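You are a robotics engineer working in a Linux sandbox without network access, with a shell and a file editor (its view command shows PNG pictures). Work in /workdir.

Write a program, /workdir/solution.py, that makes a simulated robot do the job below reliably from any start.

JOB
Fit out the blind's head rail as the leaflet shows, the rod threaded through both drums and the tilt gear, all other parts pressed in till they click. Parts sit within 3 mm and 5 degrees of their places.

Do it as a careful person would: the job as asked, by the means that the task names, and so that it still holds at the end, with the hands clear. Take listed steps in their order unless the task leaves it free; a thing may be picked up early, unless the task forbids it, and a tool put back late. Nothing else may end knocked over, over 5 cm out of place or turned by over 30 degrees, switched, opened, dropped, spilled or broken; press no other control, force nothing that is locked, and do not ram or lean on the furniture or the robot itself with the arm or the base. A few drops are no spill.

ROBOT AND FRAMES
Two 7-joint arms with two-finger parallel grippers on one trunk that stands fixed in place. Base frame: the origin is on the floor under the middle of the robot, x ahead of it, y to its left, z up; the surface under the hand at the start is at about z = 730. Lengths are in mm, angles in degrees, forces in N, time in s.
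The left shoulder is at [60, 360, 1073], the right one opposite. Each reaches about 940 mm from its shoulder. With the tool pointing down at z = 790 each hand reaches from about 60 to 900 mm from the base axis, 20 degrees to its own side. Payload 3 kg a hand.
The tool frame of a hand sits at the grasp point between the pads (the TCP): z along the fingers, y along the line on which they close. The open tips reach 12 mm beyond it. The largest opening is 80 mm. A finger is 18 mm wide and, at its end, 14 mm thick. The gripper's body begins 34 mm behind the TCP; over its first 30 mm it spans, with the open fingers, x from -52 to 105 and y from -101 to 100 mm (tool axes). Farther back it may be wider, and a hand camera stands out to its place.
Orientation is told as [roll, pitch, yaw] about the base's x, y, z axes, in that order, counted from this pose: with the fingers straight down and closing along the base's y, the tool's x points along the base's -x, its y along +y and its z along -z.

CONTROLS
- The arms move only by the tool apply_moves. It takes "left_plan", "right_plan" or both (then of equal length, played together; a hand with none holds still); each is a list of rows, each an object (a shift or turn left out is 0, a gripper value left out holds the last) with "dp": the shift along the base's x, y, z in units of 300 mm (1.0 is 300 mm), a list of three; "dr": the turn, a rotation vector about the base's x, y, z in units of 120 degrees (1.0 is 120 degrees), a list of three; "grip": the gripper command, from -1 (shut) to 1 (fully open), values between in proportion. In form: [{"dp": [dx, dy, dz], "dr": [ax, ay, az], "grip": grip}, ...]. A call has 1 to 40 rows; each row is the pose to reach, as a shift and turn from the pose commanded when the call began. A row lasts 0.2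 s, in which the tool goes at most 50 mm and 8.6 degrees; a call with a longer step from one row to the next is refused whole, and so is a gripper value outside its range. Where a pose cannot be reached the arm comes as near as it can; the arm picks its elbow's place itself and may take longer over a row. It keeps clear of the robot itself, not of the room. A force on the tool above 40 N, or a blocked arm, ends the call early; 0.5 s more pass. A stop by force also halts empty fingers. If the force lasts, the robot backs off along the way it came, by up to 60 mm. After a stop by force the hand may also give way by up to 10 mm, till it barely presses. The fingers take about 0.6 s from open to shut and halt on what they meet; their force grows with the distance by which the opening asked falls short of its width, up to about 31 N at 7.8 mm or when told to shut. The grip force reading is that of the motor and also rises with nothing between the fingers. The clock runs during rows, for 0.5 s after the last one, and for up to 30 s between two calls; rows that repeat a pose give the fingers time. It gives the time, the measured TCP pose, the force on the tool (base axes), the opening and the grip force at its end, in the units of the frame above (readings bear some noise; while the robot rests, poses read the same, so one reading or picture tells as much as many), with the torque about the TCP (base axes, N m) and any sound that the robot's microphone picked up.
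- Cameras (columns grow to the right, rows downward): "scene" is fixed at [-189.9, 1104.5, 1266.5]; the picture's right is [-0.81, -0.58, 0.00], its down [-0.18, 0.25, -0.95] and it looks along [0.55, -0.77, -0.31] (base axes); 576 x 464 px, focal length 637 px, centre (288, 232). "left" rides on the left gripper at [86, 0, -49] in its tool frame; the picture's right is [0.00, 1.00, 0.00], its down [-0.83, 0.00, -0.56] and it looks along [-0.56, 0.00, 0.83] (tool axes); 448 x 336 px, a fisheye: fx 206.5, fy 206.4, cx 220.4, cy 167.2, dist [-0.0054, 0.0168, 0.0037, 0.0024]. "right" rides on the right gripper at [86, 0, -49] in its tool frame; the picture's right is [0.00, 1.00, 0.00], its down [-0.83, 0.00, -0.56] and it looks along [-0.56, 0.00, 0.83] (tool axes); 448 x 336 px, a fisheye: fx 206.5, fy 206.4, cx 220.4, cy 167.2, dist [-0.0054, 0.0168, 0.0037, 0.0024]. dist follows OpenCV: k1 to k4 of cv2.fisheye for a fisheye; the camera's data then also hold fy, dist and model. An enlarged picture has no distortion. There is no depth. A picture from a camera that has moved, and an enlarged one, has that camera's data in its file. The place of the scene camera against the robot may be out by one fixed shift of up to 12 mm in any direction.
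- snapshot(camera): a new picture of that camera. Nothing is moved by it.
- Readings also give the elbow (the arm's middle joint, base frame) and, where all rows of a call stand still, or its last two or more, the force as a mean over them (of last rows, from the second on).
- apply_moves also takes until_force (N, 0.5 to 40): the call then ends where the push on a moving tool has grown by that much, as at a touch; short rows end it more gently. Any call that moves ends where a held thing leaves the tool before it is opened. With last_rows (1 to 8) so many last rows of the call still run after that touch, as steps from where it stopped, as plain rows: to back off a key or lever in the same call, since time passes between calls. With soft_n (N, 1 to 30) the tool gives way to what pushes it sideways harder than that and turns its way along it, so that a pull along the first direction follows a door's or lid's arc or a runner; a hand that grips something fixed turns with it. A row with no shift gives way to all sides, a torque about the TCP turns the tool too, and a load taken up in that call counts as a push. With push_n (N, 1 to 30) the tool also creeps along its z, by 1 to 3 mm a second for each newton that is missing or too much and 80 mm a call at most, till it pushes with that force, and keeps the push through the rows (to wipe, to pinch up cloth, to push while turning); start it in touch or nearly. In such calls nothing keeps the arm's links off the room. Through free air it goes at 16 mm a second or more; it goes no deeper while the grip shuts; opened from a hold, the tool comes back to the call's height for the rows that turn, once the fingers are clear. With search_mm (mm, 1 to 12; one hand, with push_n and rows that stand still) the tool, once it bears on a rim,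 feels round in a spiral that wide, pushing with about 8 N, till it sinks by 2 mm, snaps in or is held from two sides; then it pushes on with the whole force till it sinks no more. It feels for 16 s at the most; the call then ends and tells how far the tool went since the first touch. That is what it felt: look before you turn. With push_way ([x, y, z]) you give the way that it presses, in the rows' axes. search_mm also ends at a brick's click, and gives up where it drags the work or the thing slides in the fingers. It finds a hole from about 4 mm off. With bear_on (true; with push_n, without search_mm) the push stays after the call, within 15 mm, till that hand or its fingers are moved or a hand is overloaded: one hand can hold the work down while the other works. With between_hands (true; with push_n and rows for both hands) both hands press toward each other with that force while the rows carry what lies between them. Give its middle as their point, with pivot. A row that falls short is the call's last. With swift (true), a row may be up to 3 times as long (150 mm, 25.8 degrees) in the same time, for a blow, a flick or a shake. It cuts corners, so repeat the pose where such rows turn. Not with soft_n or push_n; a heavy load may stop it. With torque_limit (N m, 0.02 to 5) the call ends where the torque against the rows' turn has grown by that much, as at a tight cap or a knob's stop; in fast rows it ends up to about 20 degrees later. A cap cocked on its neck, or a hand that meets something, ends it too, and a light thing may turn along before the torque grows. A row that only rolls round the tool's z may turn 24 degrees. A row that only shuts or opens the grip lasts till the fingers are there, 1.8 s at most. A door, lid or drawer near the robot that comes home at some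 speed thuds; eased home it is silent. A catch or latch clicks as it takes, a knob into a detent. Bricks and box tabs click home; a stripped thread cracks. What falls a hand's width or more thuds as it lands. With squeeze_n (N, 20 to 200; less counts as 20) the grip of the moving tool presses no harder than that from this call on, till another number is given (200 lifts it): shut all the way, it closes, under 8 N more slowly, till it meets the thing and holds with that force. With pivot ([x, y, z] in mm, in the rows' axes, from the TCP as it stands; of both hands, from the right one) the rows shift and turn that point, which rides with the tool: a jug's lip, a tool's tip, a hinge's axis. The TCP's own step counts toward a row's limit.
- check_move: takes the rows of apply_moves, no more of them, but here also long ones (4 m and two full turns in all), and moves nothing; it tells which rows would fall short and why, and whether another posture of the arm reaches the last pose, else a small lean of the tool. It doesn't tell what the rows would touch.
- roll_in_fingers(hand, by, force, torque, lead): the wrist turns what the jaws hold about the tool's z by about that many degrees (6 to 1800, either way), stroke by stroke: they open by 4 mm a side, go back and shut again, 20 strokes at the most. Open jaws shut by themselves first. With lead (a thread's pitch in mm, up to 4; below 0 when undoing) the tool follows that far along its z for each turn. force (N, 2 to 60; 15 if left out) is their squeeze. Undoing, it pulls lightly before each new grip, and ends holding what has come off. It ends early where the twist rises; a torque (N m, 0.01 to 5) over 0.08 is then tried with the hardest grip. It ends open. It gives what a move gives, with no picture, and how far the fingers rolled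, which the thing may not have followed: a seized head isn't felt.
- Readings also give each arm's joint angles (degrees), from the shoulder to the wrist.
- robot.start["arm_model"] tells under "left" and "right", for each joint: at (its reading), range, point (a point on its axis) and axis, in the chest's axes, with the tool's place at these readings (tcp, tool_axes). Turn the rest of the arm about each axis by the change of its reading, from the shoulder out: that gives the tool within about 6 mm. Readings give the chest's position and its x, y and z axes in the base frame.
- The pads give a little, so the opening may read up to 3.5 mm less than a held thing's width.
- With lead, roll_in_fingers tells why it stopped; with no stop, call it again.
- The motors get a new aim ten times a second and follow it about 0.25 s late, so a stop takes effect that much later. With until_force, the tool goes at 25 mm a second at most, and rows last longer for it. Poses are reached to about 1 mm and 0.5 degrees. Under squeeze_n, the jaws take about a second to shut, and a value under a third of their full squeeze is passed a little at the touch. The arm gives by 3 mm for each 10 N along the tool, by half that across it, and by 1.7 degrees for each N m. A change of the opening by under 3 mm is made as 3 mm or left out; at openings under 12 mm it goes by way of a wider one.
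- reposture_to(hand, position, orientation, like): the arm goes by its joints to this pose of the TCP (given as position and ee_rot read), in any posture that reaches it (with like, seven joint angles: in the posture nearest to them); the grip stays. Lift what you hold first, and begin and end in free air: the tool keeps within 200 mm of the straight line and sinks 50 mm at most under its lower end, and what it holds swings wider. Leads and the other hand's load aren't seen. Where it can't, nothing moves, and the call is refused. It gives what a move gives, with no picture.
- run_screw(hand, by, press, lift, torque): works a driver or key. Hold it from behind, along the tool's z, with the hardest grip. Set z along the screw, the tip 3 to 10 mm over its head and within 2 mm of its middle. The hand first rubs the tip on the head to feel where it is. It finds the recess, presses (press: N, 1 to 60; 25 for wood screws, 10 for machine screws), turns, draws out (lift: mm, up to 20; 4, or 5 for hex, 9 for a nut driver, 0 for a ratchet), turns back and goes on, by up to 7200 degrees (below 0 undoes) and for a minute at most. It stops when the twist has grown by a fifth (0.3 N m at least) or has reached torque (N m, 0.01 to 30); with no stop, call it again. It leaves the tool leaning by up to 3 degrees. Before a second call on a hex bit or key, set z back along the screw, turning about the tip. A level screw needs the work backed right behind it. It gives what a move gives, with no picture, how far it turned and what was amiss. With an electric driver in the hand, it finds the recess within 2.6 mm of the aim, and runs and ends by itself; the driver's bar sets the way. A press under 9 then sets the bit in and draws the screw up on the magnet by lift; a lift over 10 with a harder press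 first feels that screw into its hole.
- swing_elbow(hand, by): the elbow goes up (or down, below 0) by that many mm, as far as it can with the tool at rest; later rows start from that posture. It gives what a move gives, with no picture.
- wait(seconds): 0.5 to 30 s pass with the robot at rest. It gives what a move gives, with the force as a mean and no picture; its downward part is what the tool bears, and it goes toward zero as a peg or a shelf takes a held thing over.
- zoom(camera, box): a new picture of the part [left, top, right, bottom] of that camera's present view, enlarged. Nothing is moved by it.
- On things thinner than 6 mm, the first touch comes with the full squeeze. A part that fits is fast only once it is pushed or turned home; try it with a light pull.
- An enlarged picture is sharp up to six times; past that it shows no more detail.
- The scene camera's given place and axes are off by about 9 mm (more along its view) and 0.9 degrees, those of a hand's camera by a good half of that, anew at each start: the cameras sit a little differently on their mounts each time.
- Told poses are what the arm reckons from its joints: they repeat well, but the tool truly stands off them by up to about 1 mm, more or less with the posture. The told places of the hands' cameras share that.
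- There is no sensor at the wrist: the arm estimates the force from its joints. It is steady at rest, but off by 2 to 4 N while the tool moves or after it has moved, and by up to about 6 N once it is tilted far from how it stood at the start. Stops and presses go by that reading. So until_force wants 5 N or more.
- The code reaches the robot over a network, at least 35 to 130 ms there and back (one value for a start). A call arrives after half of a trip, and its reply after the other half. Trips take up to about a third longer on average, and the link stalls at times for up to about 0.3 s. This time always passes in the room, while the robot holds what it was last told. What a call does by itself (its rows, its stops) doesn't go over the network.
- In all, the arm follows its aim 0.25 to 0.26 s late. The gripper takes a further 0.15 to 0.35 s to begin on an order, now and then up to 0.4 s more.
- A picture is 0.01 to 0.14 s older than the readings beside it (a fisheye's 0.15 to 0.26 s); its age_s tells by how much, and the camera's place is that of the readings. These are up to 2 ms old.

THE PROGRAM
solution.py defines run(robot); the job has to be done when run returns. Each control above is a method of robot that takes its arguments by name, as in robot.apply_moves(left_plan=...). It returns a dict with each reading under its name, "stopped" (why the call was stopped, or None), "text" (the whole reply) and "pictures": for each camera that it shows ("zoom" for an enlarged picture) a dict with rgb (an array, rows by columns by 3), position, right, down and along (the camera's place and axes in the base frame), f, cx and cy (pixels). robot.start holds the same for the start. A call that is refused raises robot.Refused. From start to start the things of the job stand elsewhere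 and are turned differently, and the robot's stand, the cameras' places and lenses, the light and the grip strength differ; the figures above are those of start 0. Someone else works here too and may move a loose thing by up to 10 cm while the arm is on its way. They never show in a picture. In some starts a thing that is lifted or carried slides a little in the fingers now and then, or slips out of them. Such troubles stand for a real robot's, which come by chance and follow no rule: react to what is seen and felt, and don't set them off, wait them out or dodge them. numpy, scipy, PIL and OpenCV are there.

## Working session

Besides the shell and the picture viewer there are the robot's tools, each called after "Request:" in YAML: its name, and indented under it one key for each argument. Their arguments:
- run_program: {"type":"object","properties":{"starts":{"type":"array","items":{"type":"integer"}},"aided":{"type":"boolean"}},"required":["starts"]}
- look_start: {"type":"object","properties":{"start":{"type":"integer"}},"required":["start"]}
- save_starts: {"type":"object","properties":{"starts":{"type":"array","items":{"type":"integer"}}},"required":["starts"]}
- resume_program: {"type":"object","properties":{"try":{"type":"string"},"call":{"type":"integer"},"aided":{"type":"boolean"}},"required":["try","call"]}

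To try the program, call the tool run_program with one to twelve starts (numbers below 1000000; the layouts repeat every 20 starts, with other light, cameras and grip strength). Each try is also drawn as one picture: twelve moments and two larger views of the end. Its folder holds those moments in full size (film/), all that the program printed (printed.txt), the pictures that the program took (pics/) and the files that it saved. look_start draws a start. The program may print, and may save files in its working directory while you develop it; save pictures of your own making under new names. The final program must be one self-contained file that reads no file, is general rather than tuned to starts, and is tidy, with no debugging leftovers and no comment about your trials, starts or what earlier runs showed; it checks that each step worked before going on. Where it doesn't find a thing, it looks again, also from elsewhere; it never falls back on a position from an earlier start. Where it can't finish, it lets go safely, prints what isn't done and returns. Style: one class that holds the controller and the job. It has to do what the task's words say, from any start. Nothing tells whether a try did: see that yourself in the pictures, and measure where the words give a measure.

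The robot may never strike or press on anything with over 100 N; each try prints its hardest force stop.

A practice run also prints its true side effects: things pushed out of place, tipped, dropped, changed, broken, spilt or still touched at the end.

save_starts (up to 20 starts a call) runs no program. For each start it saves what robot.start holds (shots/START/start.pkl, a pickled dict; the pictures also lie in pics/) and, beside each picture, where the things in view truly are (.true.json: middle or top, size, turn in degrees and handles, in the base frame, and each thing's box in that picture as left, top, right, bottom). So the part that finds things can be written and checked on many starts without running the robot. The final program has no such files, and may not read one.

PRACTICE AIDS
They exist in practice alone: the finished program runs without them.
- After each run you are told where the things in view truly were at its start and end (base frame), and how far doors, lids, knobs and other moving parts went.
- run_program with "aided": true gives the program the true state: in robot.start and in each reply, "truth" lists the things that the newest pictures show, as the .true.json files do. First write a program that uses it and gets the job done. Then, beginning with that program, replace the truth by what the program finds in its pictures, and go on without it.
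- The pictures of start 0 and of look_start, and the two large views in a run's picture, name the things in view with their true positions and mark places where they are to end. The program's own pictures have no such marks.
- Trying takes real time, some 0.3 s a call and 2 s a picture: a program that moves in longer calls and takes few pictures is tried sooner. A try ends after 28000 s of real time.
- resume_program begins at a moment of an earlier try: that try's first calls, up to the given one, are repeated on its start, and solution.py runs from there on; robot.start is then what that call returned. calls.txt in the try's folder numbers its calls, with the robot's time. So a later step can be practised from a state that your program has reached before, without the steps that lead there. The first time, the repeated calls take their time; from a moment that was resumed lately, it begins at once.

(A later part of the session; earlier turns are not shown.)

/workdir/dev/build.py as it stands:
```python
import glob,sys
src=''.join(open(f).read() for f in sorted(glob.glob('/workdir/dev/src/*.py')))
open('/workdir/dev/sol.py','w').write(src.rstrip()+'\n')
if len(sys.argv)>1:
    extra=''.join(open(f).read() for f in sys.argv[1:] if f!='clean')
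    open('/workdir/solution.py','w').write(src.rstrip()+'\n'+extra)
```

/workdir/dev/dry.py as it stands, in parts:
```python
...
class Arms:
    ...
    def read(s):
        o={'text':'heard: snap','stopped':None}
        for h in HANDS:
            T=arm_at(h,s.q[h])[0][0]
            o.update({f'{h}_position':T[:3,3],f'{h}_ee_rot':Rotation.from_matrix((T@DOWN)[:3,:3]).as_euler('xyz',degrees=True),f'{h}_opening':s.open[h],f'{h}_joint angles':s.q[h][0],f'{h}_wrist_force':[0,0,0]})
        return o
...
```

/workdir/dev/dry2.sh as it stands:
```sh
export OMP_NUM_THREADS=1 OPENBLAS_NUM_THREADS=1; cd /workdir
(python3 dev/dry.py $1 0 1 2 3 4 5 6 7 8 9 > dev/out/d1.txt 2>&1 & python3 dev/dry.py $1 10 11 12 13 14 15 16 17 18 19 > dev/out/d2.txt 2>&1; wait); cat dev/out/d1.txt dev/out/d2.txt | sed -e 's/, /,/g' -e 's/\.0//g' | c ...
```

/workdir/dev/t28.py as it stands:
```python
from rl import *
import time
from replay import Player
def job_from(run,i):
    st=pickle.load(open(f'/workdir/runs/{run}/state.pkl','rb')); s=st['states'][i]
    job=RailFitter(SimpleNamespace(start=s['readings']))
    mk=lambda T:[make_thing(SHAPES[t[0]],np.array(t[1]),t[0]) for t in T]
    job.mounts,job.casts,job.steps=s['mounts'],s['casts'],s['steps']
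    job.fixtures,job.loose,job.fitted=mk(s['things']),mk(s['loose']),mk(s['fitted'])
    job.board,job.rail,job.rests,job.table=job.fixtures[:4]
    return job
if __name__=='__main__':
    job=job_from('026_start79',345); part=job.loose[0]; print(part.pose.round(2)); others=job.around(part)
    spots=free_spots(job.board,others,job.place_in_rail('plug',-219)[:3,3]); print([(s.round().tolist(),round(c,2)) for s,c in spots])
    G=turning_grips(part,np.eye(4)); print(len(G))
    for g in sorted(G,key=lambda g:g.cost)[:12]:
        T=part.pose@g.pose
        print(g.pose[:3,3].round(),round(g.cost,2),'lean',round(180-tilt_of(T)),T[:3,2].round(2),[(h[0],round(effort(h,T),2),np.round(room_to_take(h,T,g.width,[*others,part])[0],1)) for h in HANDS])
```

```bash
cd /workdir; pkill -f t29.py; bash dev/dry2.sh 2>&1 | tail -25; python3 dev/unused.py
```

```text
0 [420,67] 18s leaps 18 big 0 sink 9 MOVE lock 
1 [470,17] 11s leaps 4 big 0 sink 0  
2 [420,-83] 13s leaps 19 big 0 sink 12  
3 [470,17] 12s leaps 3 big 0 sink 0  
4 [470,-83] 22s leaps 7 big 0 sink 3 MOVE gear; MOVE gear 
5 [420,17] 13s leaps 21 big 0 sink 12  
6 [420,-33] 13s leaps 18 big 0 sink 12  
7 [520,-133] 19s leaps 0 big 0 sink 0 MOVE gear; MOVE gear 
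8 [470,-83] 11s leaps 0 big 0 sink 0  
9 [420,-33] 10s leaps 20 big 0 sink 13  
10 [570,-83] 11s leaps 0 big 0 sink 0  
11 [470,67] 11s leaps 4 big 0 sink 0  
12 [420,-33] 12s leaps 25 big 0 sink 13  
13 [420,17] 18s leaps 21 big 0 sink 12 MOVE lock; gearl(0,47)w34+10/l12,12/e0.1,0.1 
14 [470,-33] 11s leaps 4 big 0 sink 0  
15 [470,-33] 12s leaps 3 big 0 sink 0  
16 [470,17] 14s leaps 4 big 0 sink 0 MOVE cradle 
17 [420,-33] 19s leaps 15 big 0 sink 13 MOVE plug 
18 [420,67] 13s leaps 25 big 0 sink 9  
19 [570,17] 11s leaps 0 big 0 sink 0  
unused local search score
unused local search score
1952 lines; over 120: 39 max 138
```

```bash
cd /workdir; cat dev/src/10_geom.py dev/src/20_models.py
```

```text
"""Fit out a blind's head rail with two arms.

Every thing of the job is modelled as a union of convex pieces. The models are matched to the
edges in the hand cameras' pictures to find the things, and they also serve to plan grasps that
touch nothing else. Lengths are in mm, angles in degrees, forces in N; poses are 4 x 4 matrices.
"""
import contextlib
import heapq
import itertools
from collections import Counter
from types import SimpleNamespace

import cv2
import numpy as np
from numpy.lib.stride_tricks import sliding_window_view
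from scipy.spatial import ConvexHull
from scipy.spatial.transform import Rotation


# ---------------------------------------------------------------- poses

def pose(position=(0, 0, 0), turn=(0, 0, 0)):
    """The pose with that position and rotation vector."""
    matrix = np.eye(4)
    matrix[:3, :3] = cv2.Rodrigues(np.radians(np.asarray(turn, float)))[0]
    matrix[:3, 3] = position
    return matrix


def inverse(matrix):
    return np.linalg.inv(matrix)


def carry(matrix, points):
    return np.asarray(points, float) @ matrix[:3, :3].T + matrix[:3, 3]


def shifted(matrix, shift):
    return pose(shift) @ matrix


def turn_of(matrix):
    return Rotation.from_matrix(matrix[:3, :3]).as_rotvec(degrees=True)


def length(vector):
    return float(np.linalg.norm(vector))


def heading(vector):
    return float(np.degrees(np.arctan2(vector[1], vector[0])))


def angle_between(a, b):
    return float(np.degrees(np.arccos(np.clip(np.dot(a, b) / length(a) / length(b), -1, 1))))


def tilt_of(matrix):
    return angle_between(matrix[:3, 2], (0, 0, 1))


# ---------------------------------------------------------------- shapes

def box(xs, ys, zs):
    return np.array(list(itertools.product(xs, ys, zs)), float)


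def prism(section, ys):
    """A section given in (x, z), drawn out along y."""
    return np.array([(x, y, z) for x, z in section for y in ys], float)


def lathe(profile, z=0.0, sides=20):
    """A profile given in (y, radius), spun round a line along y at height z."""
    angles = np.arange(sides) * 2 * np.pi / sides
    return np.array([(r * np.cos(a), y, z + r * np.sin(a)) for y, r in profile for a in angles])


def both_sides(piece, axis=0):
    return [piece, piece * np.where(np.arange(3) == axis, -1, 1)]


def footed(half_x, half_y, top):
    """A block whose bottom edges are chamfered."""
    return np.vstack([box((2 - half_x, half_x - 2), (1 - half_y, half_y - 1), (0,)),
                      box((-half_x, half_x), (-half_y, half_y), (2, top))])


def depths(shape, points):
    """How far points (in the shape's frame) lie outside each of its pieces; negative inside."""
    return np.maximum.reduceat(points @ shape.planes[:, :3].T + shape.planes[:, 3], shape.firsts, axis=1)


def make_shape(pieces, marks=(), plain=(), spacing=2.5):
    """A union of convex pieces, with points along its edges and on its skin.

    marks are flat prints that only show edges; plain pieces only hide things and take up room.
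    """
    planes, edges, skin = [], [], []
    for number, corners in enumerate([*pieces, *plain, *marks]):
        hull = ConvexHull(corners)
        solid = number < len(pieces) + len(plain)
        if solid:
            planes.append(np.unique(hull.equations.round(5) + 0.0, axis=0))
            for a, b, c in corners[hull.simplices]:
                a, b, c = max(((a, b, c), (b, c, a), (c, a, b)), key=lambda t: length(t[1] - t[2]))
                us, vs = (np.linspace(0, 1, int(length(side) / (2 * spacing)) + 2) for side in (b - a, c - a))
                skin += [a + u * (b - a) + v * (c - a) for u in us for v in vs if u + v < 1.001]
        if solid and number >= len(pieces):
            continue
        normals = hull.equations[:, :3]
        for i, k in itertools.product(range(len(normals)), range(3)):
            j = hull.neighbors[i, k]
            a, b = corners[np.delete(hull.simplices[i], k)]
            if j < i or normals[i] @ normals[j] > 0.9999 or length(b - a) < 1:
                continue
            count = max(1, round(length(b - a) / spacing))
            edges += [(a + (b - a) * (n + 0.5) / count, (b - a) / length(b - a), normals[i], normals[j])
                      for n in range(count)]
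    corners = np.vstack([*pieces, *plain])
    shape = SimpleNamespace(
        pieces=[*pieces, *plain], corners=corners, low=corners.min(0), high=corners.max(0),
        middle=(corners.min(0) + corners.max(0)) / 2, planes=np.vstack(planes),
        firsts=np.cumsum([0] + [len(p) for p in planes[:-1]]), skin=np.unique(np.round(skin, 1), axis=0))
    edges = np.array(edges).reshape(-1, 4, 3)
    point, _, one, other = edges.transpose(1, 0, 2)
    cosine = np.sum(one * other, axis=1, keepdims=True)
    keep = np.ones(len(edges), bool)
    for face, beside in ((one, other), (other, one)):
        onward = beside - cosine * face
        onward /= np.linalg.norm(onward, axis=1, keepdims=True)
        keep &= depths(shape, point + 0.4 * onward - 0.03 * face).min(axis=1) > 0
    shape.edges, shape.sharp = edges[keep], cosine[keep, 0] < 0.85
    return shape


def make_thing(shape, place, name=None):
    return SimpleNamespace(shape=shape, pose=place, name=name)


def middle_of(thing):
    return carry(thing.pose, thing.shape.middle)


def hidden(thing, points, eye):
    """Which of these points the thing hides from the eye."""
    shape, back = thing.shape, inverse(thing.pose)
    points, eye = carry(back, points), carry(back, eye)
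    rays = points - eye
    along = np.clip(rays @ (shape.middle - eye) / np.sum(rays * rays, axis=1), 0, 1)
    near = np.linalg.norm(eye + along[:, None] * rays - shape.middle, axis=1) < length(shape.high - shape.middle)
    at_point = points[near] @ shape.planes[:, :3].T + shape.planes[:, 3] + 0.15
    at_eye = shape.planes[:, :3] @ eye + shape.planes[:, 3] + 0.15
    crossing = at_point / np.where(at_point == at_eye, 1e-9, at_point - at_eye)
    enters = np.where(at_point > 0, np.where(at_eye > 0, 2, crossing), 0)
    leaves = np.where((at_point <= 0) & (at_eye > 0), crossing, 1)
    near[near] = np.any(np.maximum.reduceat(enters, shape.firsts, axis=1)
                        < np.minimum.reduceat(leaves, shape.firsts, axis=1), axis=1)
    return near


def clearance(points, things, enough=12.0):
    """The least distance from the points to the things, counted up to enough."""
    least = enough
    for thing in things:
        local = carry(inverse(thing.pose), points)
        local = local[np.all((local > thing.shape.low - least) & (local < thing.shape.high + least), axis=1)]
        if len(local):
            least = min(least, depths(thing.shape, local).min())
    return float(least)


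# ---------------------------------------------------------------- the things of the job
# A part's frame has its origin under its middle, y along the rail (toward the gear) and z up.

TABLE_Z = 730.0
BOARD_Z = 748.0
WALL_Y = -600.0
FLOOR = 3.0
ROD_HEIGHT = 23.0
ROD_HALF = 209.0
RAIL_ON_BOARD = (-80.0, 130.0, 0.0)
THICKNESS = {'lock': 30, 'gear': 34, 'plug': 12, 'cradle': 46, 'brace': 20}
ROUND = ('drum', 'rod')
LOOK_ALIKE = {'lock': (180,), 'plug': (90, 180, 270)}  # rolls that hardly change how a part looks
SEARCH_ORDER = ('rod', 'brace', 'lock', 'drum', 'cradle', 'gear', 'plug')
SEATS = [('plug', 219), ('gear', 180), ('cradle', 95), ('brace', 0), ('cradle', -95), ('lock', -175), ('plug', -219)]
STEPS = [('lock', -175), ('gear', 180), ('plug', 219), ('cradle', 95), ('cradle', -95), ('drum', 95), ('drum', -95),
         ('rod', 0), ('brace', 0), ('plug', -219)]
NAMES = {'lock': 'cord lock', 'gear': 'tilt gear', 'plug': 'end plug', 'cradle': 'drum cradle', 'drum': 'tape drum',
         'rod': 'tilt rod', 'brace': 'centre brace'}


def rail_shape():
    walls = both_sides(prism([(25.9, 0), (28.5, 0), (28.5, 40), (27.9, 40), (25.9, 38)], (-230, 230)))
    ribs, patches = [], []
    for kind, y in SEATS:
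        half = THICKNESS[kind] / 2
        rib = np.vstack([box((-15, 15), (half + 0.4, half + 4.4), (FLOOR, 9)),
                         box((-14, 14), (half + 1.9, half + 2.9), (10.5,))])
        ribs += [piece + (0, y, 0) for piece in both_sides(rib, 1)]
        if kind != 'plug':
            patches.append(box((-12, 12), (y - half + 2, y + half - 2), (FLOOR - 0.1, FLOOR + 0.2)))
    return make_shape(walls + [box((-25.9, 25.9), (-230, 230), (0, FLOOR))], patches, ribs, spacing=3)


def rests_shape():
    """The blocks on the board that hold the rail, the drums and the rod."""
    jig = both_sides(box((29, 41), (-151, 151), (0, 8))) + both_sides(box((-16, 16), (231, 245), (0, 10)), 1)
    chocks = [piece + (28, y, 0) for y in (-135, -220) for piece in both_sides(box((12, 20), (-15, 15), (0, 8)))]
    forks = both_sides(box((110, 132), (103, 117), (0, 24)), 1)
    return make_shape([], plain=[piece + RAIL_ON_BOARD for piece in jig] + chocks + forks, spacing=8)


def table_shape():
    """The table under the board and the wall at its right end."""
    top = box((-600, 600), (WALL_Y, 1200), (TABLE_Z - BOARD_Z - 40, TABLE_Z - BOARD_Z))
    return make_shape([], plain=[top, box((-600, 600), (WALL_Y - 100, WALL_Y), (-40, 800))], spacing=400)


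def gear_shape():
    body = np.vstack([footed(25, 17, 39), box((-14, 14), (-17, 17), (50,))])
    funnels = both_sides(lathe([(16.9, 10), (17.2, 10)], ROD_HEIGHT), 1)
    spot = lathe([(49.9, 6), (50.2, 6)], sides=12)[:, [0, 2, 1]]
    return make_shape([body], funnels + [spot])


def cradle_shape():
    sections = [[(7.8, 3), (25, 3), (25, 42.5), (11.5, 42.5), (7.8, 31.5)],
                [(3.3, 3), (7.8, 3), (7.8, 19), (3.3, 14.5)]]
    plate = [half for section in sections for half in both_sides(prism(section, (18, 23)))]
    plate.append(box((-3.3, 3.3), (18, 23), (3, 14.5)))
    return make_shape([footed(25, 23, 3)] + [side for piece in plate for side in both_sides(piece, 1)])


def brace_shape():
    leg = prism([(8, 32), (8, 6), (14, 0), (23, 0), (25, 2), (25, 32)], (-10, 10))
    return make_shape(both_sides(leg) + [box((-25, 25), (-10, 10), (32, 50))])


def drum_shape():
    ends = [lathe([(11.5, 15.5), (12.5, 17), (15.5, 17), (17, 15)], 17), lathe([(17, 7.5), (25, 7.5)], 17, 14)]
    return make_shape([lathe([(-11.5, 15.5), (11.5, 15.5)], 17)] + [side for end in ends for side in both_sides(end, 1)],
                      both_sides(lathe([(24.9, 6), (25.2, 6)], 17, 14), 1))


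def finger_shape():
    finger = [box((-9, 9), (0, 14.3), (-5.5, 12)),
              np.vstack([box((-9, 9), (6, 14.3), (-5.5,)), box((-11, 11), (18, 26), (-22,))]),
              box((-12, 12), (18, 26), (-34, -22))]
    return make_shape(finger, spacing=1.6)


def pads_shape():
    """The black pads of the fully open fingers."""
    pad = np.vstack([box((-9, 9), (40, 48), (-5.5,)), box((-9, 9), (40, 49), (-5, 7.5)),
                     box((-7.7, 7.7), (40, 49), (10.3,)), box((-5, 5), (40, 49), (12,))])
    return make_shape(both_sides(pad, 1), spacing=1.0)


def palm_shape():
    body = np.vstack([box((-12, 12), (-102, 102), (-34,)), box((-21, 21), (-102, 102), (-55, -110))])
    return make_shape([], plain=[body, box((-52, -28), (-16, 16), (-85, -44)),
                                 lathe([(-230, 50), (-105, 50)])[:, [0, 2, 1]]], spacing=3.5)


SHAPES = {
    'lock': make_shape([footed(25, 15, 16)], both_sides(box((10.3, 13.7), (-11, 11), (15.9, 16.4)))),
    'gear': gear_shape(),
    'plug': make_shape([footed(25, 6, 50)]),
    'cradle': cradle_shape(),
    'drum': drum_shape(),
    'brace': brace_shape(),
    'rod': make_shape([lathe([(-ROD_HALF, 1), (6 - ROD_HALF, 3.25), (ROD_HALF - 6, 3.25), (ROD_HALF, 1)], sides=24)]),
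    'rail': rail_shape(),
    'board': make_shape([box((-155, 155), (-400, 400), (TABLE_Z - BOARD_Z, 0))], spacing=8),
    'rests': rests_shape(),
    'table': table_shape(),
    'leaflet': make_shape([prism([(0, 0), (135, 265), (136, 264), (1, 0)], (-210, 210))], spacing=8,
                          plain=[prism([(20, 0), (135, 240), (193, 0)], (-200, 200))]),
    'finger': finger_shape(),
    'pads': pads_shape(),
    'palm': palm_shape(),
    'camera': make_shape([], plain=[box((75, 113), (-14, 14), (-85, -46))], spacing=3.5),
}
```

```bash
cd /workdir; cp -r dev/src dev/src_027; python3 dev/build.py dev/rec.py dev/run_job.py; python3 -c "import ast;ast.parse(open('solution.py').read())"
```

```text
(no output)
```

Request:
run_program:
  starts: [104,107,116,100,113,117,101,102,105,108,111,119]

```text
start 104: the program ran to its end; ended at 568 s after 287 calls; force stops 0; side effects: none; picture: runs/027_start104/film.png
truly, at the start (base frame, mm): tape drum middle [498.0, -218.0, 766.0], turned -90.0 degrees; tape drum middle [498.0, -303.0, 766.0], turned -90.0 degrees; tilt rod middle [591.0, -83.0, 769.0], turned -90.0 degrees; cord lock middle [398.0, -295.0, 756.0], turned 122.0 degrees; end plug middle [580.0, 257.0, 773.0], turned -90.0 degrees; drum cradle middle [485.0, 46.0, 769.0], turned 55.0 degrees; end plug middle [580.0, -423.0, 773.0], turned -90.0 degrees; drum cradle middle [490.0, 209.0, 769.0], turned 66.0 degrees; tilt gear middle [677.0, -55.0, 747.0], turned -138.0 degrees; centre brace middle [498.0, -63.0, 773.0], turned -90.0 degrees; head rail middle [390.0, 47.0, 768.0], turned -90.0 degrees; teal work board middle [470.0, -83.0, 751.0], turned -90.0 degrees; leaflet middle [827.0, -12.0, 863.0], turned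 -72.0 degrees
truly, at the end (base frame, mm): tape drum middle [391.0, 143.0, 773.0], turned 90.0 degrees; tape drum middle [390.0, -47.0, 773.0], turned -90.0 degrees; tilt rod middle [390.0, 47.0, 773.0], turned -90.0 degrees; cord lock middle [390.0, -128.0, 759.0], turned 90.0 degrees; end plug middle [391.0, 266.0, 776.0], turned -90.0 degrees; drum cradle middle [390.0, -48.0, 773.0], turned 90.0 degrees; end plug middle [390.0, -171.0, 776.0], turned -90.0 degrees; drum cradle middle [391.0, 142.0, 773.0], turned 90.0 degrees; tilt gear middle [391.0, 227.0, 776.0], turned -90.0 degrees; centre brace middle [390.0, 47.0, 776.0], turned -90.0 degrees
cord lock: it is no longer where it was found
The head rail is fitted out.

start 107: the program ran to its end; ended at 533 s after 290 calls; force stops 0; side effects: none; picture: runs/027_start107/film.png
truly, at the start (base frame, mm): tape drum middle [548.0, -268.0, 766.0], turned -90.0 degrees; tape drum middle [548.0, -353.0, 766.0], turned -90.0 degrees; tilt rod middle [641.0, -133.0, 769.0], turned -90.0 degrees; cord lock middle [464.0, -369.0, 756.0], turned 124.0 degrees; end plug middle [630.0, 207.0, 773.0], turned -90.0 degrees; drum cradle middle [596.0, 289.0, 762.0], turned -47.0 degrees; end plug middle [630.0, -473.0, 773.0], turned -90.0 degrees; drum cradle middle [519.0, -33.0, 769.0], turned -175.0 degrees; tilt gear middle [715.0, 80.0, 747.0], turned 94.0 degrees; centre brace middle [548.0, -113.0, 773.0], turned -90.0 degrees; teal work board middle [520.0, -133.0, 751.0], turned -90.0 degrees; head rail middle [440.0, -3.0, 768.0], turned -90.0 degrees; leaflet middle [851.0, -126.0, 863.0], turned -91.0 degrees
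truly, at the end (base frame, mm): tape drum middle [440.0, 94.0, 773.0], turned -90.0 degrees; tape drum middle [440.0, -96.0, 773.0], turned -90.0 degrees; tilt rod middle [440.0, -3.0, 773.0], turned -90.0 degrees; cord lock middle [440.0, -177.0, 759.0], turned 90.0 degrees; end plug middle [440.0, 217.0, 776.0], turned -90.0 degrees; drum cradle middle [440.0, 93.0, 773.0], turned -90.0 degrees; end plug middle [440.0, -221.0, 776.0], turned -90.0 degrees; drum cradle middle [440.0, -97.0, 773.0], turned 90.0 degrees; tilt gear middle [440.0, 178.0, 776.0], turned 90.0 degrees; centre brace middle [440.0, -2.0, 776.0], turned -90.0 degrees
tilt gear: it is no longer where it was found
Not done: tape drum

start 116: the program ran to its end; ended at 504 s after 262 calls; force stops 0; side effects: none; picture: runs/027_start116/film.png
truly, at the start (base frame, mm): tape drum middle [498.0, -118.0, 766.0], turned -90.0 degrees; tape drum middle [498.0, -203.0, 766.0], turned -90.0 degrees; tilt rod middle [591.0, 17.0, 769.0], turned -90.0 degrees; cord lock middle [403.0, -171.0, 756.0], turned 166.0 degrees; end plug middle [580.0, 357.0, 773.0], turned -90.0 degrees; drum cradle middle [482.0, 105.0, 769.0], turned -30.0 degrees; end plug middle [580.0, -323.0, 773.0], turned -90.0 degrees; drum cradle middle [550.0, 466.0, 753.0], turned 73.0 degrees; tilt gear middle [654.0, 252.0, 755.0], turned 80.0 degrees; centre brace middle [498.0, 37.0, 773.0], turned -90.0 degrees; teal work board middle [470.0, 17.0, 751.0], turned -90.0 degrees; head rail middle [390.0, 147.0, 768.0], turned -90.0 degrees; leaflet middle [831.0, 59.0, 863.0], turned -82.0 degrees
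truly, at the end (base frame, mm): tape drum middle [390.0, 244.0, 773.0], turned -90.0 degrees; tape drum middle [391.0, 54.0, 773.0], turned -90.0 degrees; tilt rod middle [390.0, 148.0, 773.0], turned -90.0 degrees; cord lock middle [391.0, -27.0, 759.0], turned 90.0 degrees; end plug middle [390.0, 367.0, 776.0], turned -90.0 degrees; drum cradle middle [391.0, 53.0, 773.0], turned 90.0 degrees; end plug middle [391.0, -71.0, 776.0], turned -90.0 degrees; drum cradle middle [390.0, 243.0, 773.0], turned 90.0 degrees; tilt gear middle [390.0, 328.0, 776.0], turned 90.0 degrees; centre brace middle [391.0, 148.0, 776.0], turned -90.0 degrees
The head rail is fitted out.

start 100: the program ran to its end; ended at 607 s after 302 calls; force stops 0; side effects: none; picture: runs/027_start100/film.png
truly, at the start (base frame, mm): tape drum middle [448.0, -68.0, 766.0], turned -90.0 degrees; tape drum middle [448.0, -153.0, 766.0], turned -90.0 degrees; tilt rod middle [541.0, 67.0, 769.0], turned -90.0 degrees; cord lock middle [409.0, -4.0, 756.0], turned -178.0 degrees; end plug middle [530.0, 407.0, 773.0], turned -90.0 degrees; drum cradle middle [512.0, 461.0, 769.0], turned 104.0 degrees; end plug middle [530.0, -273.0, 773.0], turned -90.0 degrees; drum cradle middle [448.0, 172.0, 769.0], turned -90.0 degrees; tilt gear middle [605.0, 361.0, 755.0], turned -136.0 degrees; centre brace middle [448.0, 87.0, 773.0], turned -90.0 degrees; head rail middle [340.0, 197.0, 768.0], turned -90.0 degrees; leaflet middle [788.0, 76.0, 863.0], turned -86.0 degrees; teal work board middle [420.0, 67.0, 751.0], turned -90.0 degrees
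truly, at the end (base frame, mm): tape drum middle [340.0, 294.0, 773.0], turned -89.0 degrees; tape drum middle [340.0, 104.0, 773.0], turned 90.0 degrees; tilt rod middle [340.0, 198.0, 773.0], turned -90.0 degrees; cord lock middle [340.0, 23.0, 759.0], turned -90.0 degrees; end plug middle [339.0, 417.0, 776.0], turned 90.0 degrees; drum cradle middle [340.0, 293.0, 773.0], turned 91.0 degrees; end plug middle [340.0, -21.0, 776.0], turned -90.0 degrees; drum cradle middle [340.0, 103.0, 773.0], turned -90.0 degrees; tilt gear middle [340.0, 378.0, 776.0], turned -90.0 degrees; centre brace middle [340.0, 198.0, 776.0], turned -90.0 degrees
The head rail is fitted out.

start 113: the program ran to its end; ended at 646 s after 366 calls; force stops 0; side effects: none; picture: runs/027_start113/film.png
truly, at the start (base frame, mm): tape drum middle [448.0, -118.0, 766.0], turned -90.0 degrees; tape drum middle [448.0, -203.0, 766.0], turned -90.0 degrees; tilt rod middle [541.0, 17.0, 769.0], turned -90.0 degrees; cord lock middle [402.0, -20.0, 756.0], turned 10.0 degrees; end plug middle [530.0, 357.0, 773.0], turned -90.0 degrees; drum cradle middle [483.0, 409.0, 769.0], turned 51.0 degrees; end plug middle [530.0, -323.0, 773.0], turned -90.0 degrees; drum cradle middle [448.0, 190.0, 769.0], turned -118.0 degrees; tilt gear middle [507.0, 307.0, 773.0], turned 89.0 degrees; centre brace middle [448.0, 37.0, 773.0], turned -90.0 degrees; teal work board middle [420.0, 17.0, 751.0], turned -90.0 degrees; head rail middle [340.0, 147.0, 768.0], turned -90.0 degrees; leaflet middle [771.0, 76.0, 863.0], turned -107.0 degrees
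truly, at the end (base frame, mm): tape drum middle [339.0, 244.0, 773.0], turned 90.0 degrees; tape drum middle [340.0, 54.0, 773.0], turned -90.0 degrees; tilt rod middle [339.0, 148.0, 773.0], turned -90.0 degrees; cord lock middle [340.0, -27.0, 759.0], turned -90.0 degrees; end plug middle [339.0, 368.0, 776.0], turned 90.0 degrees; drum cradle middle [339.0, 243.0, 773.0], turned 90.0 degrees; end plug middle [340.0, -72.0, 776.0], turned -90.0 degrees; drum cradle middle [339.0, 53.0, 773.0], turned -90.0 degrees; tilt gear middle [339.0, 328.0, 776.0], turned 90.0 degrees; centre brace middle [339.0, 148.0, 776.0], turned -90.0 degrees
cord lock: the right hand was stopped: stopped in row 8 (right hand): the held thing left the tool; the commanded pose is now the measured one
cord lock: it is no longer where it was found
tilt gear: the left hand was stopped: stopped in row 3 (left hand): the held thing left the tool; the commanded pose is now the measured one
The head rail is fitted out.

start 117: the program ran to its end; ended at 516 s after 281 calls; force stops 0; side effects: none; picture: runs/027_start117/film.png
truly, at the start (base frame, mm): tape drum middle [448.0, -168.0, 766.0], turned -90.0 degrees; tape drum middle [448.0, -253.0, 766.0], turned -90.0 degrees; tilt rod middle [541.0, -33.0, 769.0], turned -90.0 degrees; cord lock middle [432.0, -92.0, 756.0], turned 28.0 degrees; end plug middle [530.0, 307.0, 773.0], turned -90.0 degrees; drum cradle middle [454.0, 311.0, 769.0], turned -56.0 degrees; end plug middle [530.0, -373.0, 773.0], turned -90.0 degrees; drum cradle middle [427.0, 165.0, 769.0], turned 140.0 degrees; tilt gear middle [566.0, 261.0, 773.0], turned 74.0 degrees; centre brace middle [448.0, -13.0, 773.0], turned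 -90.0 degrees; head rail middle [340.0, 97.0, 768.0], turned -90.0 degrees; teal work board middle [420.0, -33.0, 751.0], turned -90.0 degrees; leaflet middle [792.0, 15.0, 863.0], turned -71.0 degrees
truly, at the end (base frame, mm): tape drum middle [340.0, 194.0, 773.0], turned 90.0 degrees; tape drum middle [340.0, 4.0, 773.0], turned -91.0 degrees; tilt rod middle [340.0, 98.0, 773.0], turned -90.0 degrees; cord lock middle [340.0, -77.0, 759.0], turned -90.0 degrees; end plug middle [340.0, 318.0, 776.0], turned -90.0 degrees; drum cradle middle [340.0, 193.0, 773.0], turned -90.0 degrees; end plug middle [340.0, -121.0, 776.0], turned -90.0 degrees; drum cradle middle [340.0, 3.0, 773.0], turned 89.0 degrees; tilt gear middle [340.0, 278.0, 776.0], turned 90.0 degrees; centre brace middle [340.0, 98.0, 776.0], turned -90.0 degrees
The head rail is fitted out.

start 101: the program ran to its end; ended at 462 s after 254 calls; force stops 0; side effects: none; picture: runs/027_start101/film.png
truly, at the start (base frame, mm): tape drum middle [498.0, -118.0, 766.0], turned -90.0 degrees; tape drum middle [498.0, -203.0, 766.0], turned -90.0 degrees; tilt rod middle [591.0, 17.0, 769.0], turned -90.0 degrees; cord lock middle [416.0, -216.0, 756.0], turned -59.0 degrees; end plug middle [580.0, 357.0, 773.0], turned -90.0 degrees; drum cradle middle [541.0, 441.0, 760.0], turned 10.0 degrees; end plug middle [580.0, -323.0, 773.0], turned -90.0 degrees; drum cradle middle [478.0, 112.0, 769.0], turned -99.0 degrees; tilt gear middle [569.0, 303.0, 773.0], turned 47.0 degrees; centre brace middle [498.0, 37.0, 773.0], turned -90.0 degrees; head rail middle [390.0, 147.0, 768.0], turned -90.0 degrees; teal work board middle [470.0, 17.0, 751.0], turned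 -90.0 degrees; leaflet middle [850.0, 86.0, 863.0], turned -92.0 degrees
truly, at the end (base frame, mm): tape drum middle [391.0, 243.0, 773.0], turned -90.0 degrees; tape drum middle [391.0, 54.0, 773.0], turned -90.0 degrees; tilt rod middle [391.0, 148.0, 773.0], turned -90.0 degrees; cord lock middle [390.0, -27.0, 759.0], turned -90.0 degrees; end plug middle [391.0, 367.0, 776.0], turned -90.0 degrees; drum cradle middle [391.0, 243.0, 773.0], turned 90.0 degrees; end plug middle [390.0, -71.0, 776.0], turned -90.0 degrees; drum cradle middle [391.0, 53.0, 773.0], turned -90.0 degrees; tilt gear middle [391.0, 328.0, 776.0], turned 90.0 degrees; centre brace middle [391.0, 148.0, 776.0], turned -90.0 degrees
The head rail is fitted out.

start 102: the program ran to its end; ended at 538 s after 303 calls; force stops 0; side effects: none; picture: runs/027_start102/film.png
truly, at the start (base frame, mm): tape drum middle [448.0, -218.0, 766.0], turned -90.0 degrees; tape drum middle [448.0, -303.0, 766.0], turned -90.0 degrees; tilt rod middle [541.0, -83.0, 769.0], turned -90.0 degrees; cord lock middle [372.0, -337.0, 756.0], turned 174.0 degrees; end plug middle [530.0, 257.0, 773.0], turned -90.0 degrees; drum cradle middle [474.0, 102.0, 769.0], turned -103.0 degrees; end plug middle [530.0, -423.0, 773.0], turned -90.0 degrees; drum cradle middle [433.0, 186.0, 769.0], turned -167.0 degrees; tilt gear middle [609.0, 249.0, 755.0], turned 90.0 degrees; centre brace middle [448.0, -63.0, 773.0], turned -90.0 degrees; head rail middle [340.0, 47.0, 768.0], turned -90.0 degrees; teal work board middle [420.0, -83.0, 751.0], turned -90.0 degrees; leaflet middle [741.0, -148.0, 863.0], turned -95.0 degrees
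truly, at the end (base frame, mm): tape drum middle [340.0, 144.0, 773.0], turned 90.0 degrees; tape drum middle [341.0, -46.0, 773.0], turned -90.0 degrees; tilt rod middle [341.0, 48.0, 773.0], turned -90.0 degrees; cord lock middle [341.0, -127.0, 759.0], turned -90.0 degrees; end plug middle [340.0, 267.0, 776.0], turned -89.0 degrees; drum cradle middle [341.0, -47.0, 773.0], turned -90.0 degrees; end plug middle [341.0, -171.0, 776.0], turned -90.0 degrees; drum cradle middle [340.0, 143.0, 773.0], turned -90.0 degrees; tilt gear middle [340.0, 228.0, 776.0], turned 90.0 degrees; centre brace middle [340.0, 48.0, 776.0], turned -90.0 degrees
cord lock: it is no longer where it was found
The head rail is fitted out.

start 105: the program ran to its end; ended at 516 s after 288 calls; force stops 0; side effects: none; picture: runs/027_start105/film.png
truly, at the start (base frame, mm): tape drum middle [448.0, -118.0, 766.0], turned -90.0 degrees; tape drum middle [448.0, -203.0, 766.0], turned -90.0 degrees; tilt rod middle [541.0, 17.0, 769.0], turned -90.0 degrees; cord lock middle [365.0, -236.0, 756.0], turned 9.0 degrees; end plug middle [530.0, 357.0, 773.0], turned -90.0 degrees; drum cradle middle [414.0, 96.0, 769.0], turned 30.0 degrees; end plug middle [530.0, -323.0, 773.0], turned -90.0 degrees; drum cradle middle [455.0, -26.0, 769.0], turned -144.0 degrees; tilt gear middle [611.0, 375.0, 755.0], turned -97.0 degrees; centre brace middle [448.0, 37.0, 773.0], turned -90.0 degrees; leaflet middle [708.0, 20.0, 863.0], turned -93.0 degrees; head rail middle [340.0, 147.0, 768.0], turned -90.0 degrees; teal work board middle [420.0, 17.0, 751.0], turned -90.0 degrees
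truly, at the end (base frame, mm): tape drum middle [339.0, 244.0, 773.0], turned 90.0 degrees; tape drum middle [339.0, 54.0, 773.0], turned -90.0 degrees; tilt rod middle [339.0, 147.0, 773.0], turned -90.0 degrees; cord lock middle [339.0, -27.0, 759.0], turned -90.0 degrees; end plug middle [339.0, 367.0, 776.0], turned 90.0 degrees; drum cradle middle [339.0, 243.0, 773.0], turned 90.0 degrees; end plug middle [339.0, -71.0, 776.0], turned -90.0 degrees; drum cradle middle [339.0, 53.0, 773.0], turned -90.0 degrees; tilt gear middle [339.0, 328.0, 776.0], turned -90.0 degrees; centre brace middle [339.0, 148.0, 776.0], turned -90.0 degrees
The head rail is fitted out.

start 108: the program ran to its end; ended at 450 s after 255 calls; force stops 0; side effects: none; picture: runs/027_start108/film.png
truly, at the start (base frame, mm): tape drum middle [498.0, -218.0, 766.0], turned -90.0 degrees; tape drum middle [498.0, -303.0, 766.0], turned -90.0 degrees; tilt rod middle [591.0, -83.0, 769.0], turned -90.0 degrees; cord lock middle [428.0, -279.0, 756.0], turned 86.0 degrees; end plug middle [580.0, 257.0, 773.0], turned -90.0 degrees; drum cradle middle [473.0, 199.0, 769.0], turned 75.0 degrees; end plug middle [580.0, -423.0, 773.0], turned -90.0 degrees; drum cradle middle [514.0, 43.0, 769.0], turned -16.0 degrees; tilt gear middle [652.0, 237.0, 755.0], turned 172.0 degrees; centre brace middle [498.0, -63.0, 773.0], turned -90.0 degrees; leaflet middle [781.0, -116.0, 863.0], turned -82.0 degrees; head rail middle [390.0, 47.0, 768.0], turned -90.0 degrees; teal work board middle [470.0, -83.0, 751.0], turned -90.0 degrees
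truly, at the end (base frame, mm): tape drum middle [390.0, 144.0, 773.0], turned 90.0 degrees; tape drum middle [390.0, -46.0, 773.0], turned -90.0 degrees; tilt rod middle [390.0, 47.0, 773.0], turned -90.0 degrees; cord lock middle [391.0, -127.0, 759.0], turned 90.0 degrees; end plug middle [389.0, 267.0, 776.0], turned -90.0 degrees; drum cradle middle [390.0, 143.0, 773.0], turned 90.0 degrees; end plug middle [391.0, -171.0, 776.0], turned -90.0 degrees; drum cradle middle [390.0, -47.0, 773.0], turned -90.0 degrees; tilt gear middle [389.0, 228.0, 776.0], turned -90.0 degrees; centre brace middle [390.0, 48.0, 776.0], turned -90.0 degrees
The head rail is fitted out.

start 111: the program ran to its end; ended at 423 s after 254 calls; force stops 0; side effects: none; picture: runs/027_start111/film.png
truly, at the start (base frame, mm): tape drum middle [498.0, -68.0, 766.0], turned -90.0 degrees; tape drum middle [498.0, -153.0, 766.0], turned -90.0 degrees; tilt rod middle [591.0, 67.0, 769.0], turned -90.0 degrees; cord lock middle [504.0, 27.0, 756.0], turned -84.0 degrees; end plug middle [580.0, 407.0, 773.0], turned -90.0 degrees; drum cradle middle [491.0, 422.0, 769.0], turned 8.0 degrees; end plug middle [580.0, -273.0, 773.0], turned -90.0 degrees; drum cradle middle [489.0, 200.0, 769.0], turned 50.0 degrees; tilt gear middle [672.0, 381.0, 755.0], turned 37.0 degrees; centre brace middle [498.0, 87.0, 773.0], turned -90.0 degrees; teal work board middle [470.0, 67.0, 751.0], turned -90.0 degrees; leaflet middle [804.0, 1.0, 863.0], turned -94.0 degrees; head rail middle [390.0, 197.0, 768.0], turned -90.0 degrees
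truly, at the end (base frame, mm): tape drum middle [390.0, 294.0, 773.0], turned -90.0 degrees; tape drum middle [390.0, 104.0, 773.0], turned -90.0 degrees; tilt rod middle [390.0, 198.0, 773.0], turned -90.0 degrees; cord lock middle [390.0, 23.0, 759.0], turned -90.0 degrees; end plug middle [390.0, 417.0, 776.0], turned -90.0 degrees; drum cradle middle [390.0, 293.0, 773.0], turned 90.0 degrees; end plug middle [390.0, -21.0, 776.0], turned -90.0 degrees; drum cradle middle [390.0, 103.0, 773.0], turned 90.0 degrees; tilt gear middle [390.0, 378.0, 776.0], turned 90.0 degrees; centre brace middle [390.0, 198.0, 776.0], turned -90.0 degrees
The head rail is fitted out.

start 119: the program ran to its end; ended at 449 s after 257 calls; force stops 0; side effects: none; picture: runs/027_start119/film.png
truly, at the start (base frame, mm): tape drum middle [598.0, -118.0, 766.0], turned -90.0 degrees; tape drum middle [598.0, -203.0, 766.0], turned -90.0 degrees; tilt rod middle [691.0, 17.0, 769.0], turned -90.0 degrees; cord lock middle [562.0, -26.0, 756.0], turned 47.0 degrees; end plug middle [680.0, 357.0, 773.0], turned -90.0 degrees; drum cradle middle [622.0, 96.0, 769.0], turned 85.0 degrees; end plug middle [680.0, -323.0, 773.0], turned -90.0 degrees; drum cradle middle [641.0, 445.0, 759.0], turned -96.0 degrees; tilt gear middle [674.0, 266.0, 773.0], turned -69.0 degrees; centre brace middle [598.0, 37.0, 773.0], turned -90.0 degrees; head rail middle [490.0, 147.0, 768.0], turned -90.0 degrees; teal work board middle [570.0, 17.0, 751.0], turned -90.0 degrees
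truly, at the end (base frame, mm): tape drum middle [490.0, 243.0, 773.0], turned -90.0 degrees; tape drum middle [491.0, 54.0, 773.0], turned -90.0 degrees; tilt rod middle [491.0, 148.0, 773.0], turned -90.0 degrees; cord lock middle [491.0, -27.0, 759.0], turned 90.0 degrees; end plug middle [490.0, 367.0, 776.0], turned -90.0 degrees; drum cradle middle [491.0, 53.0, 773.0], turned 90.0 degrees; end plug middle [491.0, -71.0, 776.0], turned -90.0 degrees; drum cradle middle [490.0, 243.0, 773.0], turned -90.0 degrees; tilt gear middle [490.0, 328.0, 776.0], turned -90.0 degrees; centre brace middle [491.0, 148.0, 776.0], turned -90.0 degrees
The head rail is fitted out.
```

```bash
cd /workdir/dev; python3 sm.py 027; tail -40 ../runs/027_start107/log.txt | cut -c1-200
```

```text
027_start100  |24 lo MOVE* |77 ge* |93 pluuuuuu* |116 cruu* |134 cruuu* |153 dr |169 druuuu |190 ro 204.4 208.1 209.0 |251 br* |267 pl*uuu real 999 sim 606.7
027_start101  |24 lo* |62 ge* |78 pl* |93 cr* |108 cr* |123 dr |138 dr |154 ro 202.2 208.7 209.5 |207 br* |223 pl* real 843 sim 461.8
027_start102  |24 louuu REFUSED@53 oor@54 !56: cord lock: it is no longer where it was found |56 lo MOVEuuuu* |96 ge* |111 pl* |127 cr* |143 cr* |158 druuu |179 dr |194 rouuu 204.2 208.3uuuuuu 209.5 |258 br* |273 pl g284* mf0.65@293 real 857 sim 538.1
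027_start104  |24 lo !51: cord lock: it is no longer where it was found |51 lo* |73 geuu g87 MOVE MOVE* |116 pl* |132 cr* |147 cr* |162 dr |178 dr |193 ro 203.8 207.7 209.0 |242 br* |257 pl* real 967 sim 568.2
027_start105  |24 lo* |64 ge* |80 pluuuuuu* |103 cr* |118 cruuuuuu* |142 druuu |163 dr |178 rouuu 202.3 207.8uuuu 208.5 |241 br* |257 pl* real 856 sim 516.4
027_start107  |24 lo* |61 ge !64: tilt gear: it is no longer where it was found |64 ge MOVE MOVE* |110 pl* |125 cr* |140 cr* |156 dr |171 dr |186 ro 204.2 208.2 208.8 |245 br* |260 pl* mf3.34@287 !290: Not done: tape drum real 903 sim 533.3
027_start108  |24 lo* |61 ge* |77 pl* mf1.21@92 |92 cr* |107 cr* |123 dr |138 dr |153 ro 203.7 206.0 210.3 208.2 208.5 |210 br* |225 pl* mf0.68@245 mf0.66@251 real 750 sim 449.6
027_start111  |24 lo* |62 ge* |78 pl* |93 cr* |108 cr* |123 dr |138 dr |154 ro 202.9 208.1 209.2 |207 br g219* |223 pl* mf0.68@242 mf0.71@244 real 722 sim 422.6
027_start113  |24 lo !52: cord lock: the right hand was stopped: stopped in row 8 (ri |52 lo MOVEuuuuuu !83: cord lock: it is no longer where it was found |83 louuuuuu* |111 ge !116: tilt gear: the left hand was stopped: stopped in row 3 (lef |116 ge* |141 pluuuuuu* |164 cr* |179 cruuuuuu* |203 dr |219 dr |234 rouuuuu g274 204.2 207.1 208.8uuuu 209.8 |313 br* |329 pl g341 mf4.19@345* PUSH mf1.16@351 real 978 sim 646.0
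027_start116  |24 lo* |61 ge* |77 pl* mf1.08@92 |92 cr MOVE* |119 cr* |134 dr |149 dr |165 ro 203.8 208.3 209.0 |215 br* |231 pl* real 870 sim 504.1
027_start117  |24 lo* |61 ge* |76 pl MOVEuu* |108 cru* |126 cruuu* |146 dr |161 dr |174 rouuuu 203.0 207.9uuuu 209.5 |234 br* |250 pl* mf0.69@271 real 828 sim 515.8
027_start119  |24 lo* |61 ge* |76 pl* |91 cr* |106 cr* |121 dr |136 dr |152 ro 199.9 208.5 209.5 |210 br* |226 pl* mf0.63@253 real 797 sim 448.9
[275] best_fit -> (<[442.0, -221.1, 750.2] [-0.6, -0.7, 0.4]>, 0.82) 0.1s
[275] misfit -> 0.33 0.6s
[276]   t511.4 R n10 p[579.8, -510.6, 1040.4] r[0.3, -0.2, -0.1] F[-2.4, -0.4, -0.3] o19.4   
[277]   t514.5 L n11 p[431.4, 107.9, 915.7] r[-0.1, 14.0, 0.4] F[1.5, 0.9, -1.7] o79.9   
[278] register -> <[-0.5, -1.0, 0.1] [-0.0, -0.0, 0.0]> 0.6s
[278] best_fit -> (<[438.8, 217.3, 750.5] [1.2, 0.1, 0.3]>, 0.78) 0.1s
[278] misfit -> 0.30 0.7s
[279] register -> <[0.4, -2.7, 0.1] [-0.0, -0.0, 0.2]> 0.8s
[279] best_fit -> (<[439.1, 178.2, 751.2] [0.5, 0.2, 0.5]>, 0.71) 0.1s
[279] misfit -> 0.15 1.0s
[280] register -> <[1.0, -3.0, -0.6] [-0.0, -0.0, 0.3]> 0.7s
[280] best_fit -> (<[440.0, 93.0, 752.1] [0.2, -0.4, 0.4]>, 0.79) 0.2s
[280] misfit -> 0.43 1.0s
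[281] register -> <[0.9, -3.1, -0.4] [-0.0, -0.0, 0.3]> 0.9s
[281] best_fit -> (<[439.7, 93.4, 756.6] [0.0, -1.2, -180.0]>, 0.75) 0.1s
[281] misfit -> 0.30 1.1s
[282]   t521.4 L n11 p[580.2, 510.5, 1039.8] r[0.2, 0.3, -0.1] F[-1.0, -0.3, -0.6] o79.9   
[283]   t524.4 R n11 p[433.7, -111.8, 915.7] r[0.0, 14.4, 0.6] F[0.1, -1.4, -0.3] o79.6   
[284] register -> <[-0.2, -5.2, -1.4] [-0.1, -0.1, 0.4]> 0.8s
[284] best_fit -> (<[440.4, -1.9, 750.8] [0.0, -0.1, 0.6]>, 0.87) 0.1s
[284] misfit -> 0.10 0.9s
[285] register -> <[0.2, -4.9, -1.3] [-0.1, -0.1, 0.3]> 0.8s
[285] best_fit -> (<[440.4, -2.2, 773.6] [0.2, 0.0, 0.3]>, 0.92) 0.2s
[285] misfit -> 0.17 1.1s
[286] register -> <[-0.1, -3.9, -1.1] [-0.0, -0.0, 0.4]> 0.9s
[286] best_fit -> (<[441.3, -97.0, 751.8] [-0.2, -0.1, 0.3]>, 0.71) 0.1s
[286] misfit -> 0.33 1.1s
[287] register -> <[-0.4, -4.2, -1.0] [-0.0, -0.0, 0.4]> 0.7s
[287] best_fit -> (<[441.1, -97.2, 765.3] [-0.0, 1.8, -179.6]>, 0.54) 0.1s
[287] misfit -> 3.34 0.9s
[288] register -> <[-0.5, -2.9, 0.2] [-0.0, 0.0, 0.2]> 0.6s
[288] best_fit -> (<[441.4, -177.0, 751.5] [0.5, -1.7, 0.4]>, 0.73) 0.1s
[288] misfit -> 0.44 0.8s
[289] register -> <[-0.8, -3.1, 0.6] [0.0, 0.0, 0.2]> 0.6s
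[289] best_fit -> (<[441.8, -221.3, 750.7] [-0.5, -0.4, 0.4]>, 0.69) 0.1s
[289] misfit -> 0.17 0.8s
[289] inspect -> (drum) 9.7s
[290]   t533.3 R n11 p[579.8, -510.8, 1039.9] r[0.0, 0.0, -0.4] F[-0.8, -0.7, 0.5] o79.6   
[290] PRINT Not done: tape drum
[290] real 903 sim 533.3
```

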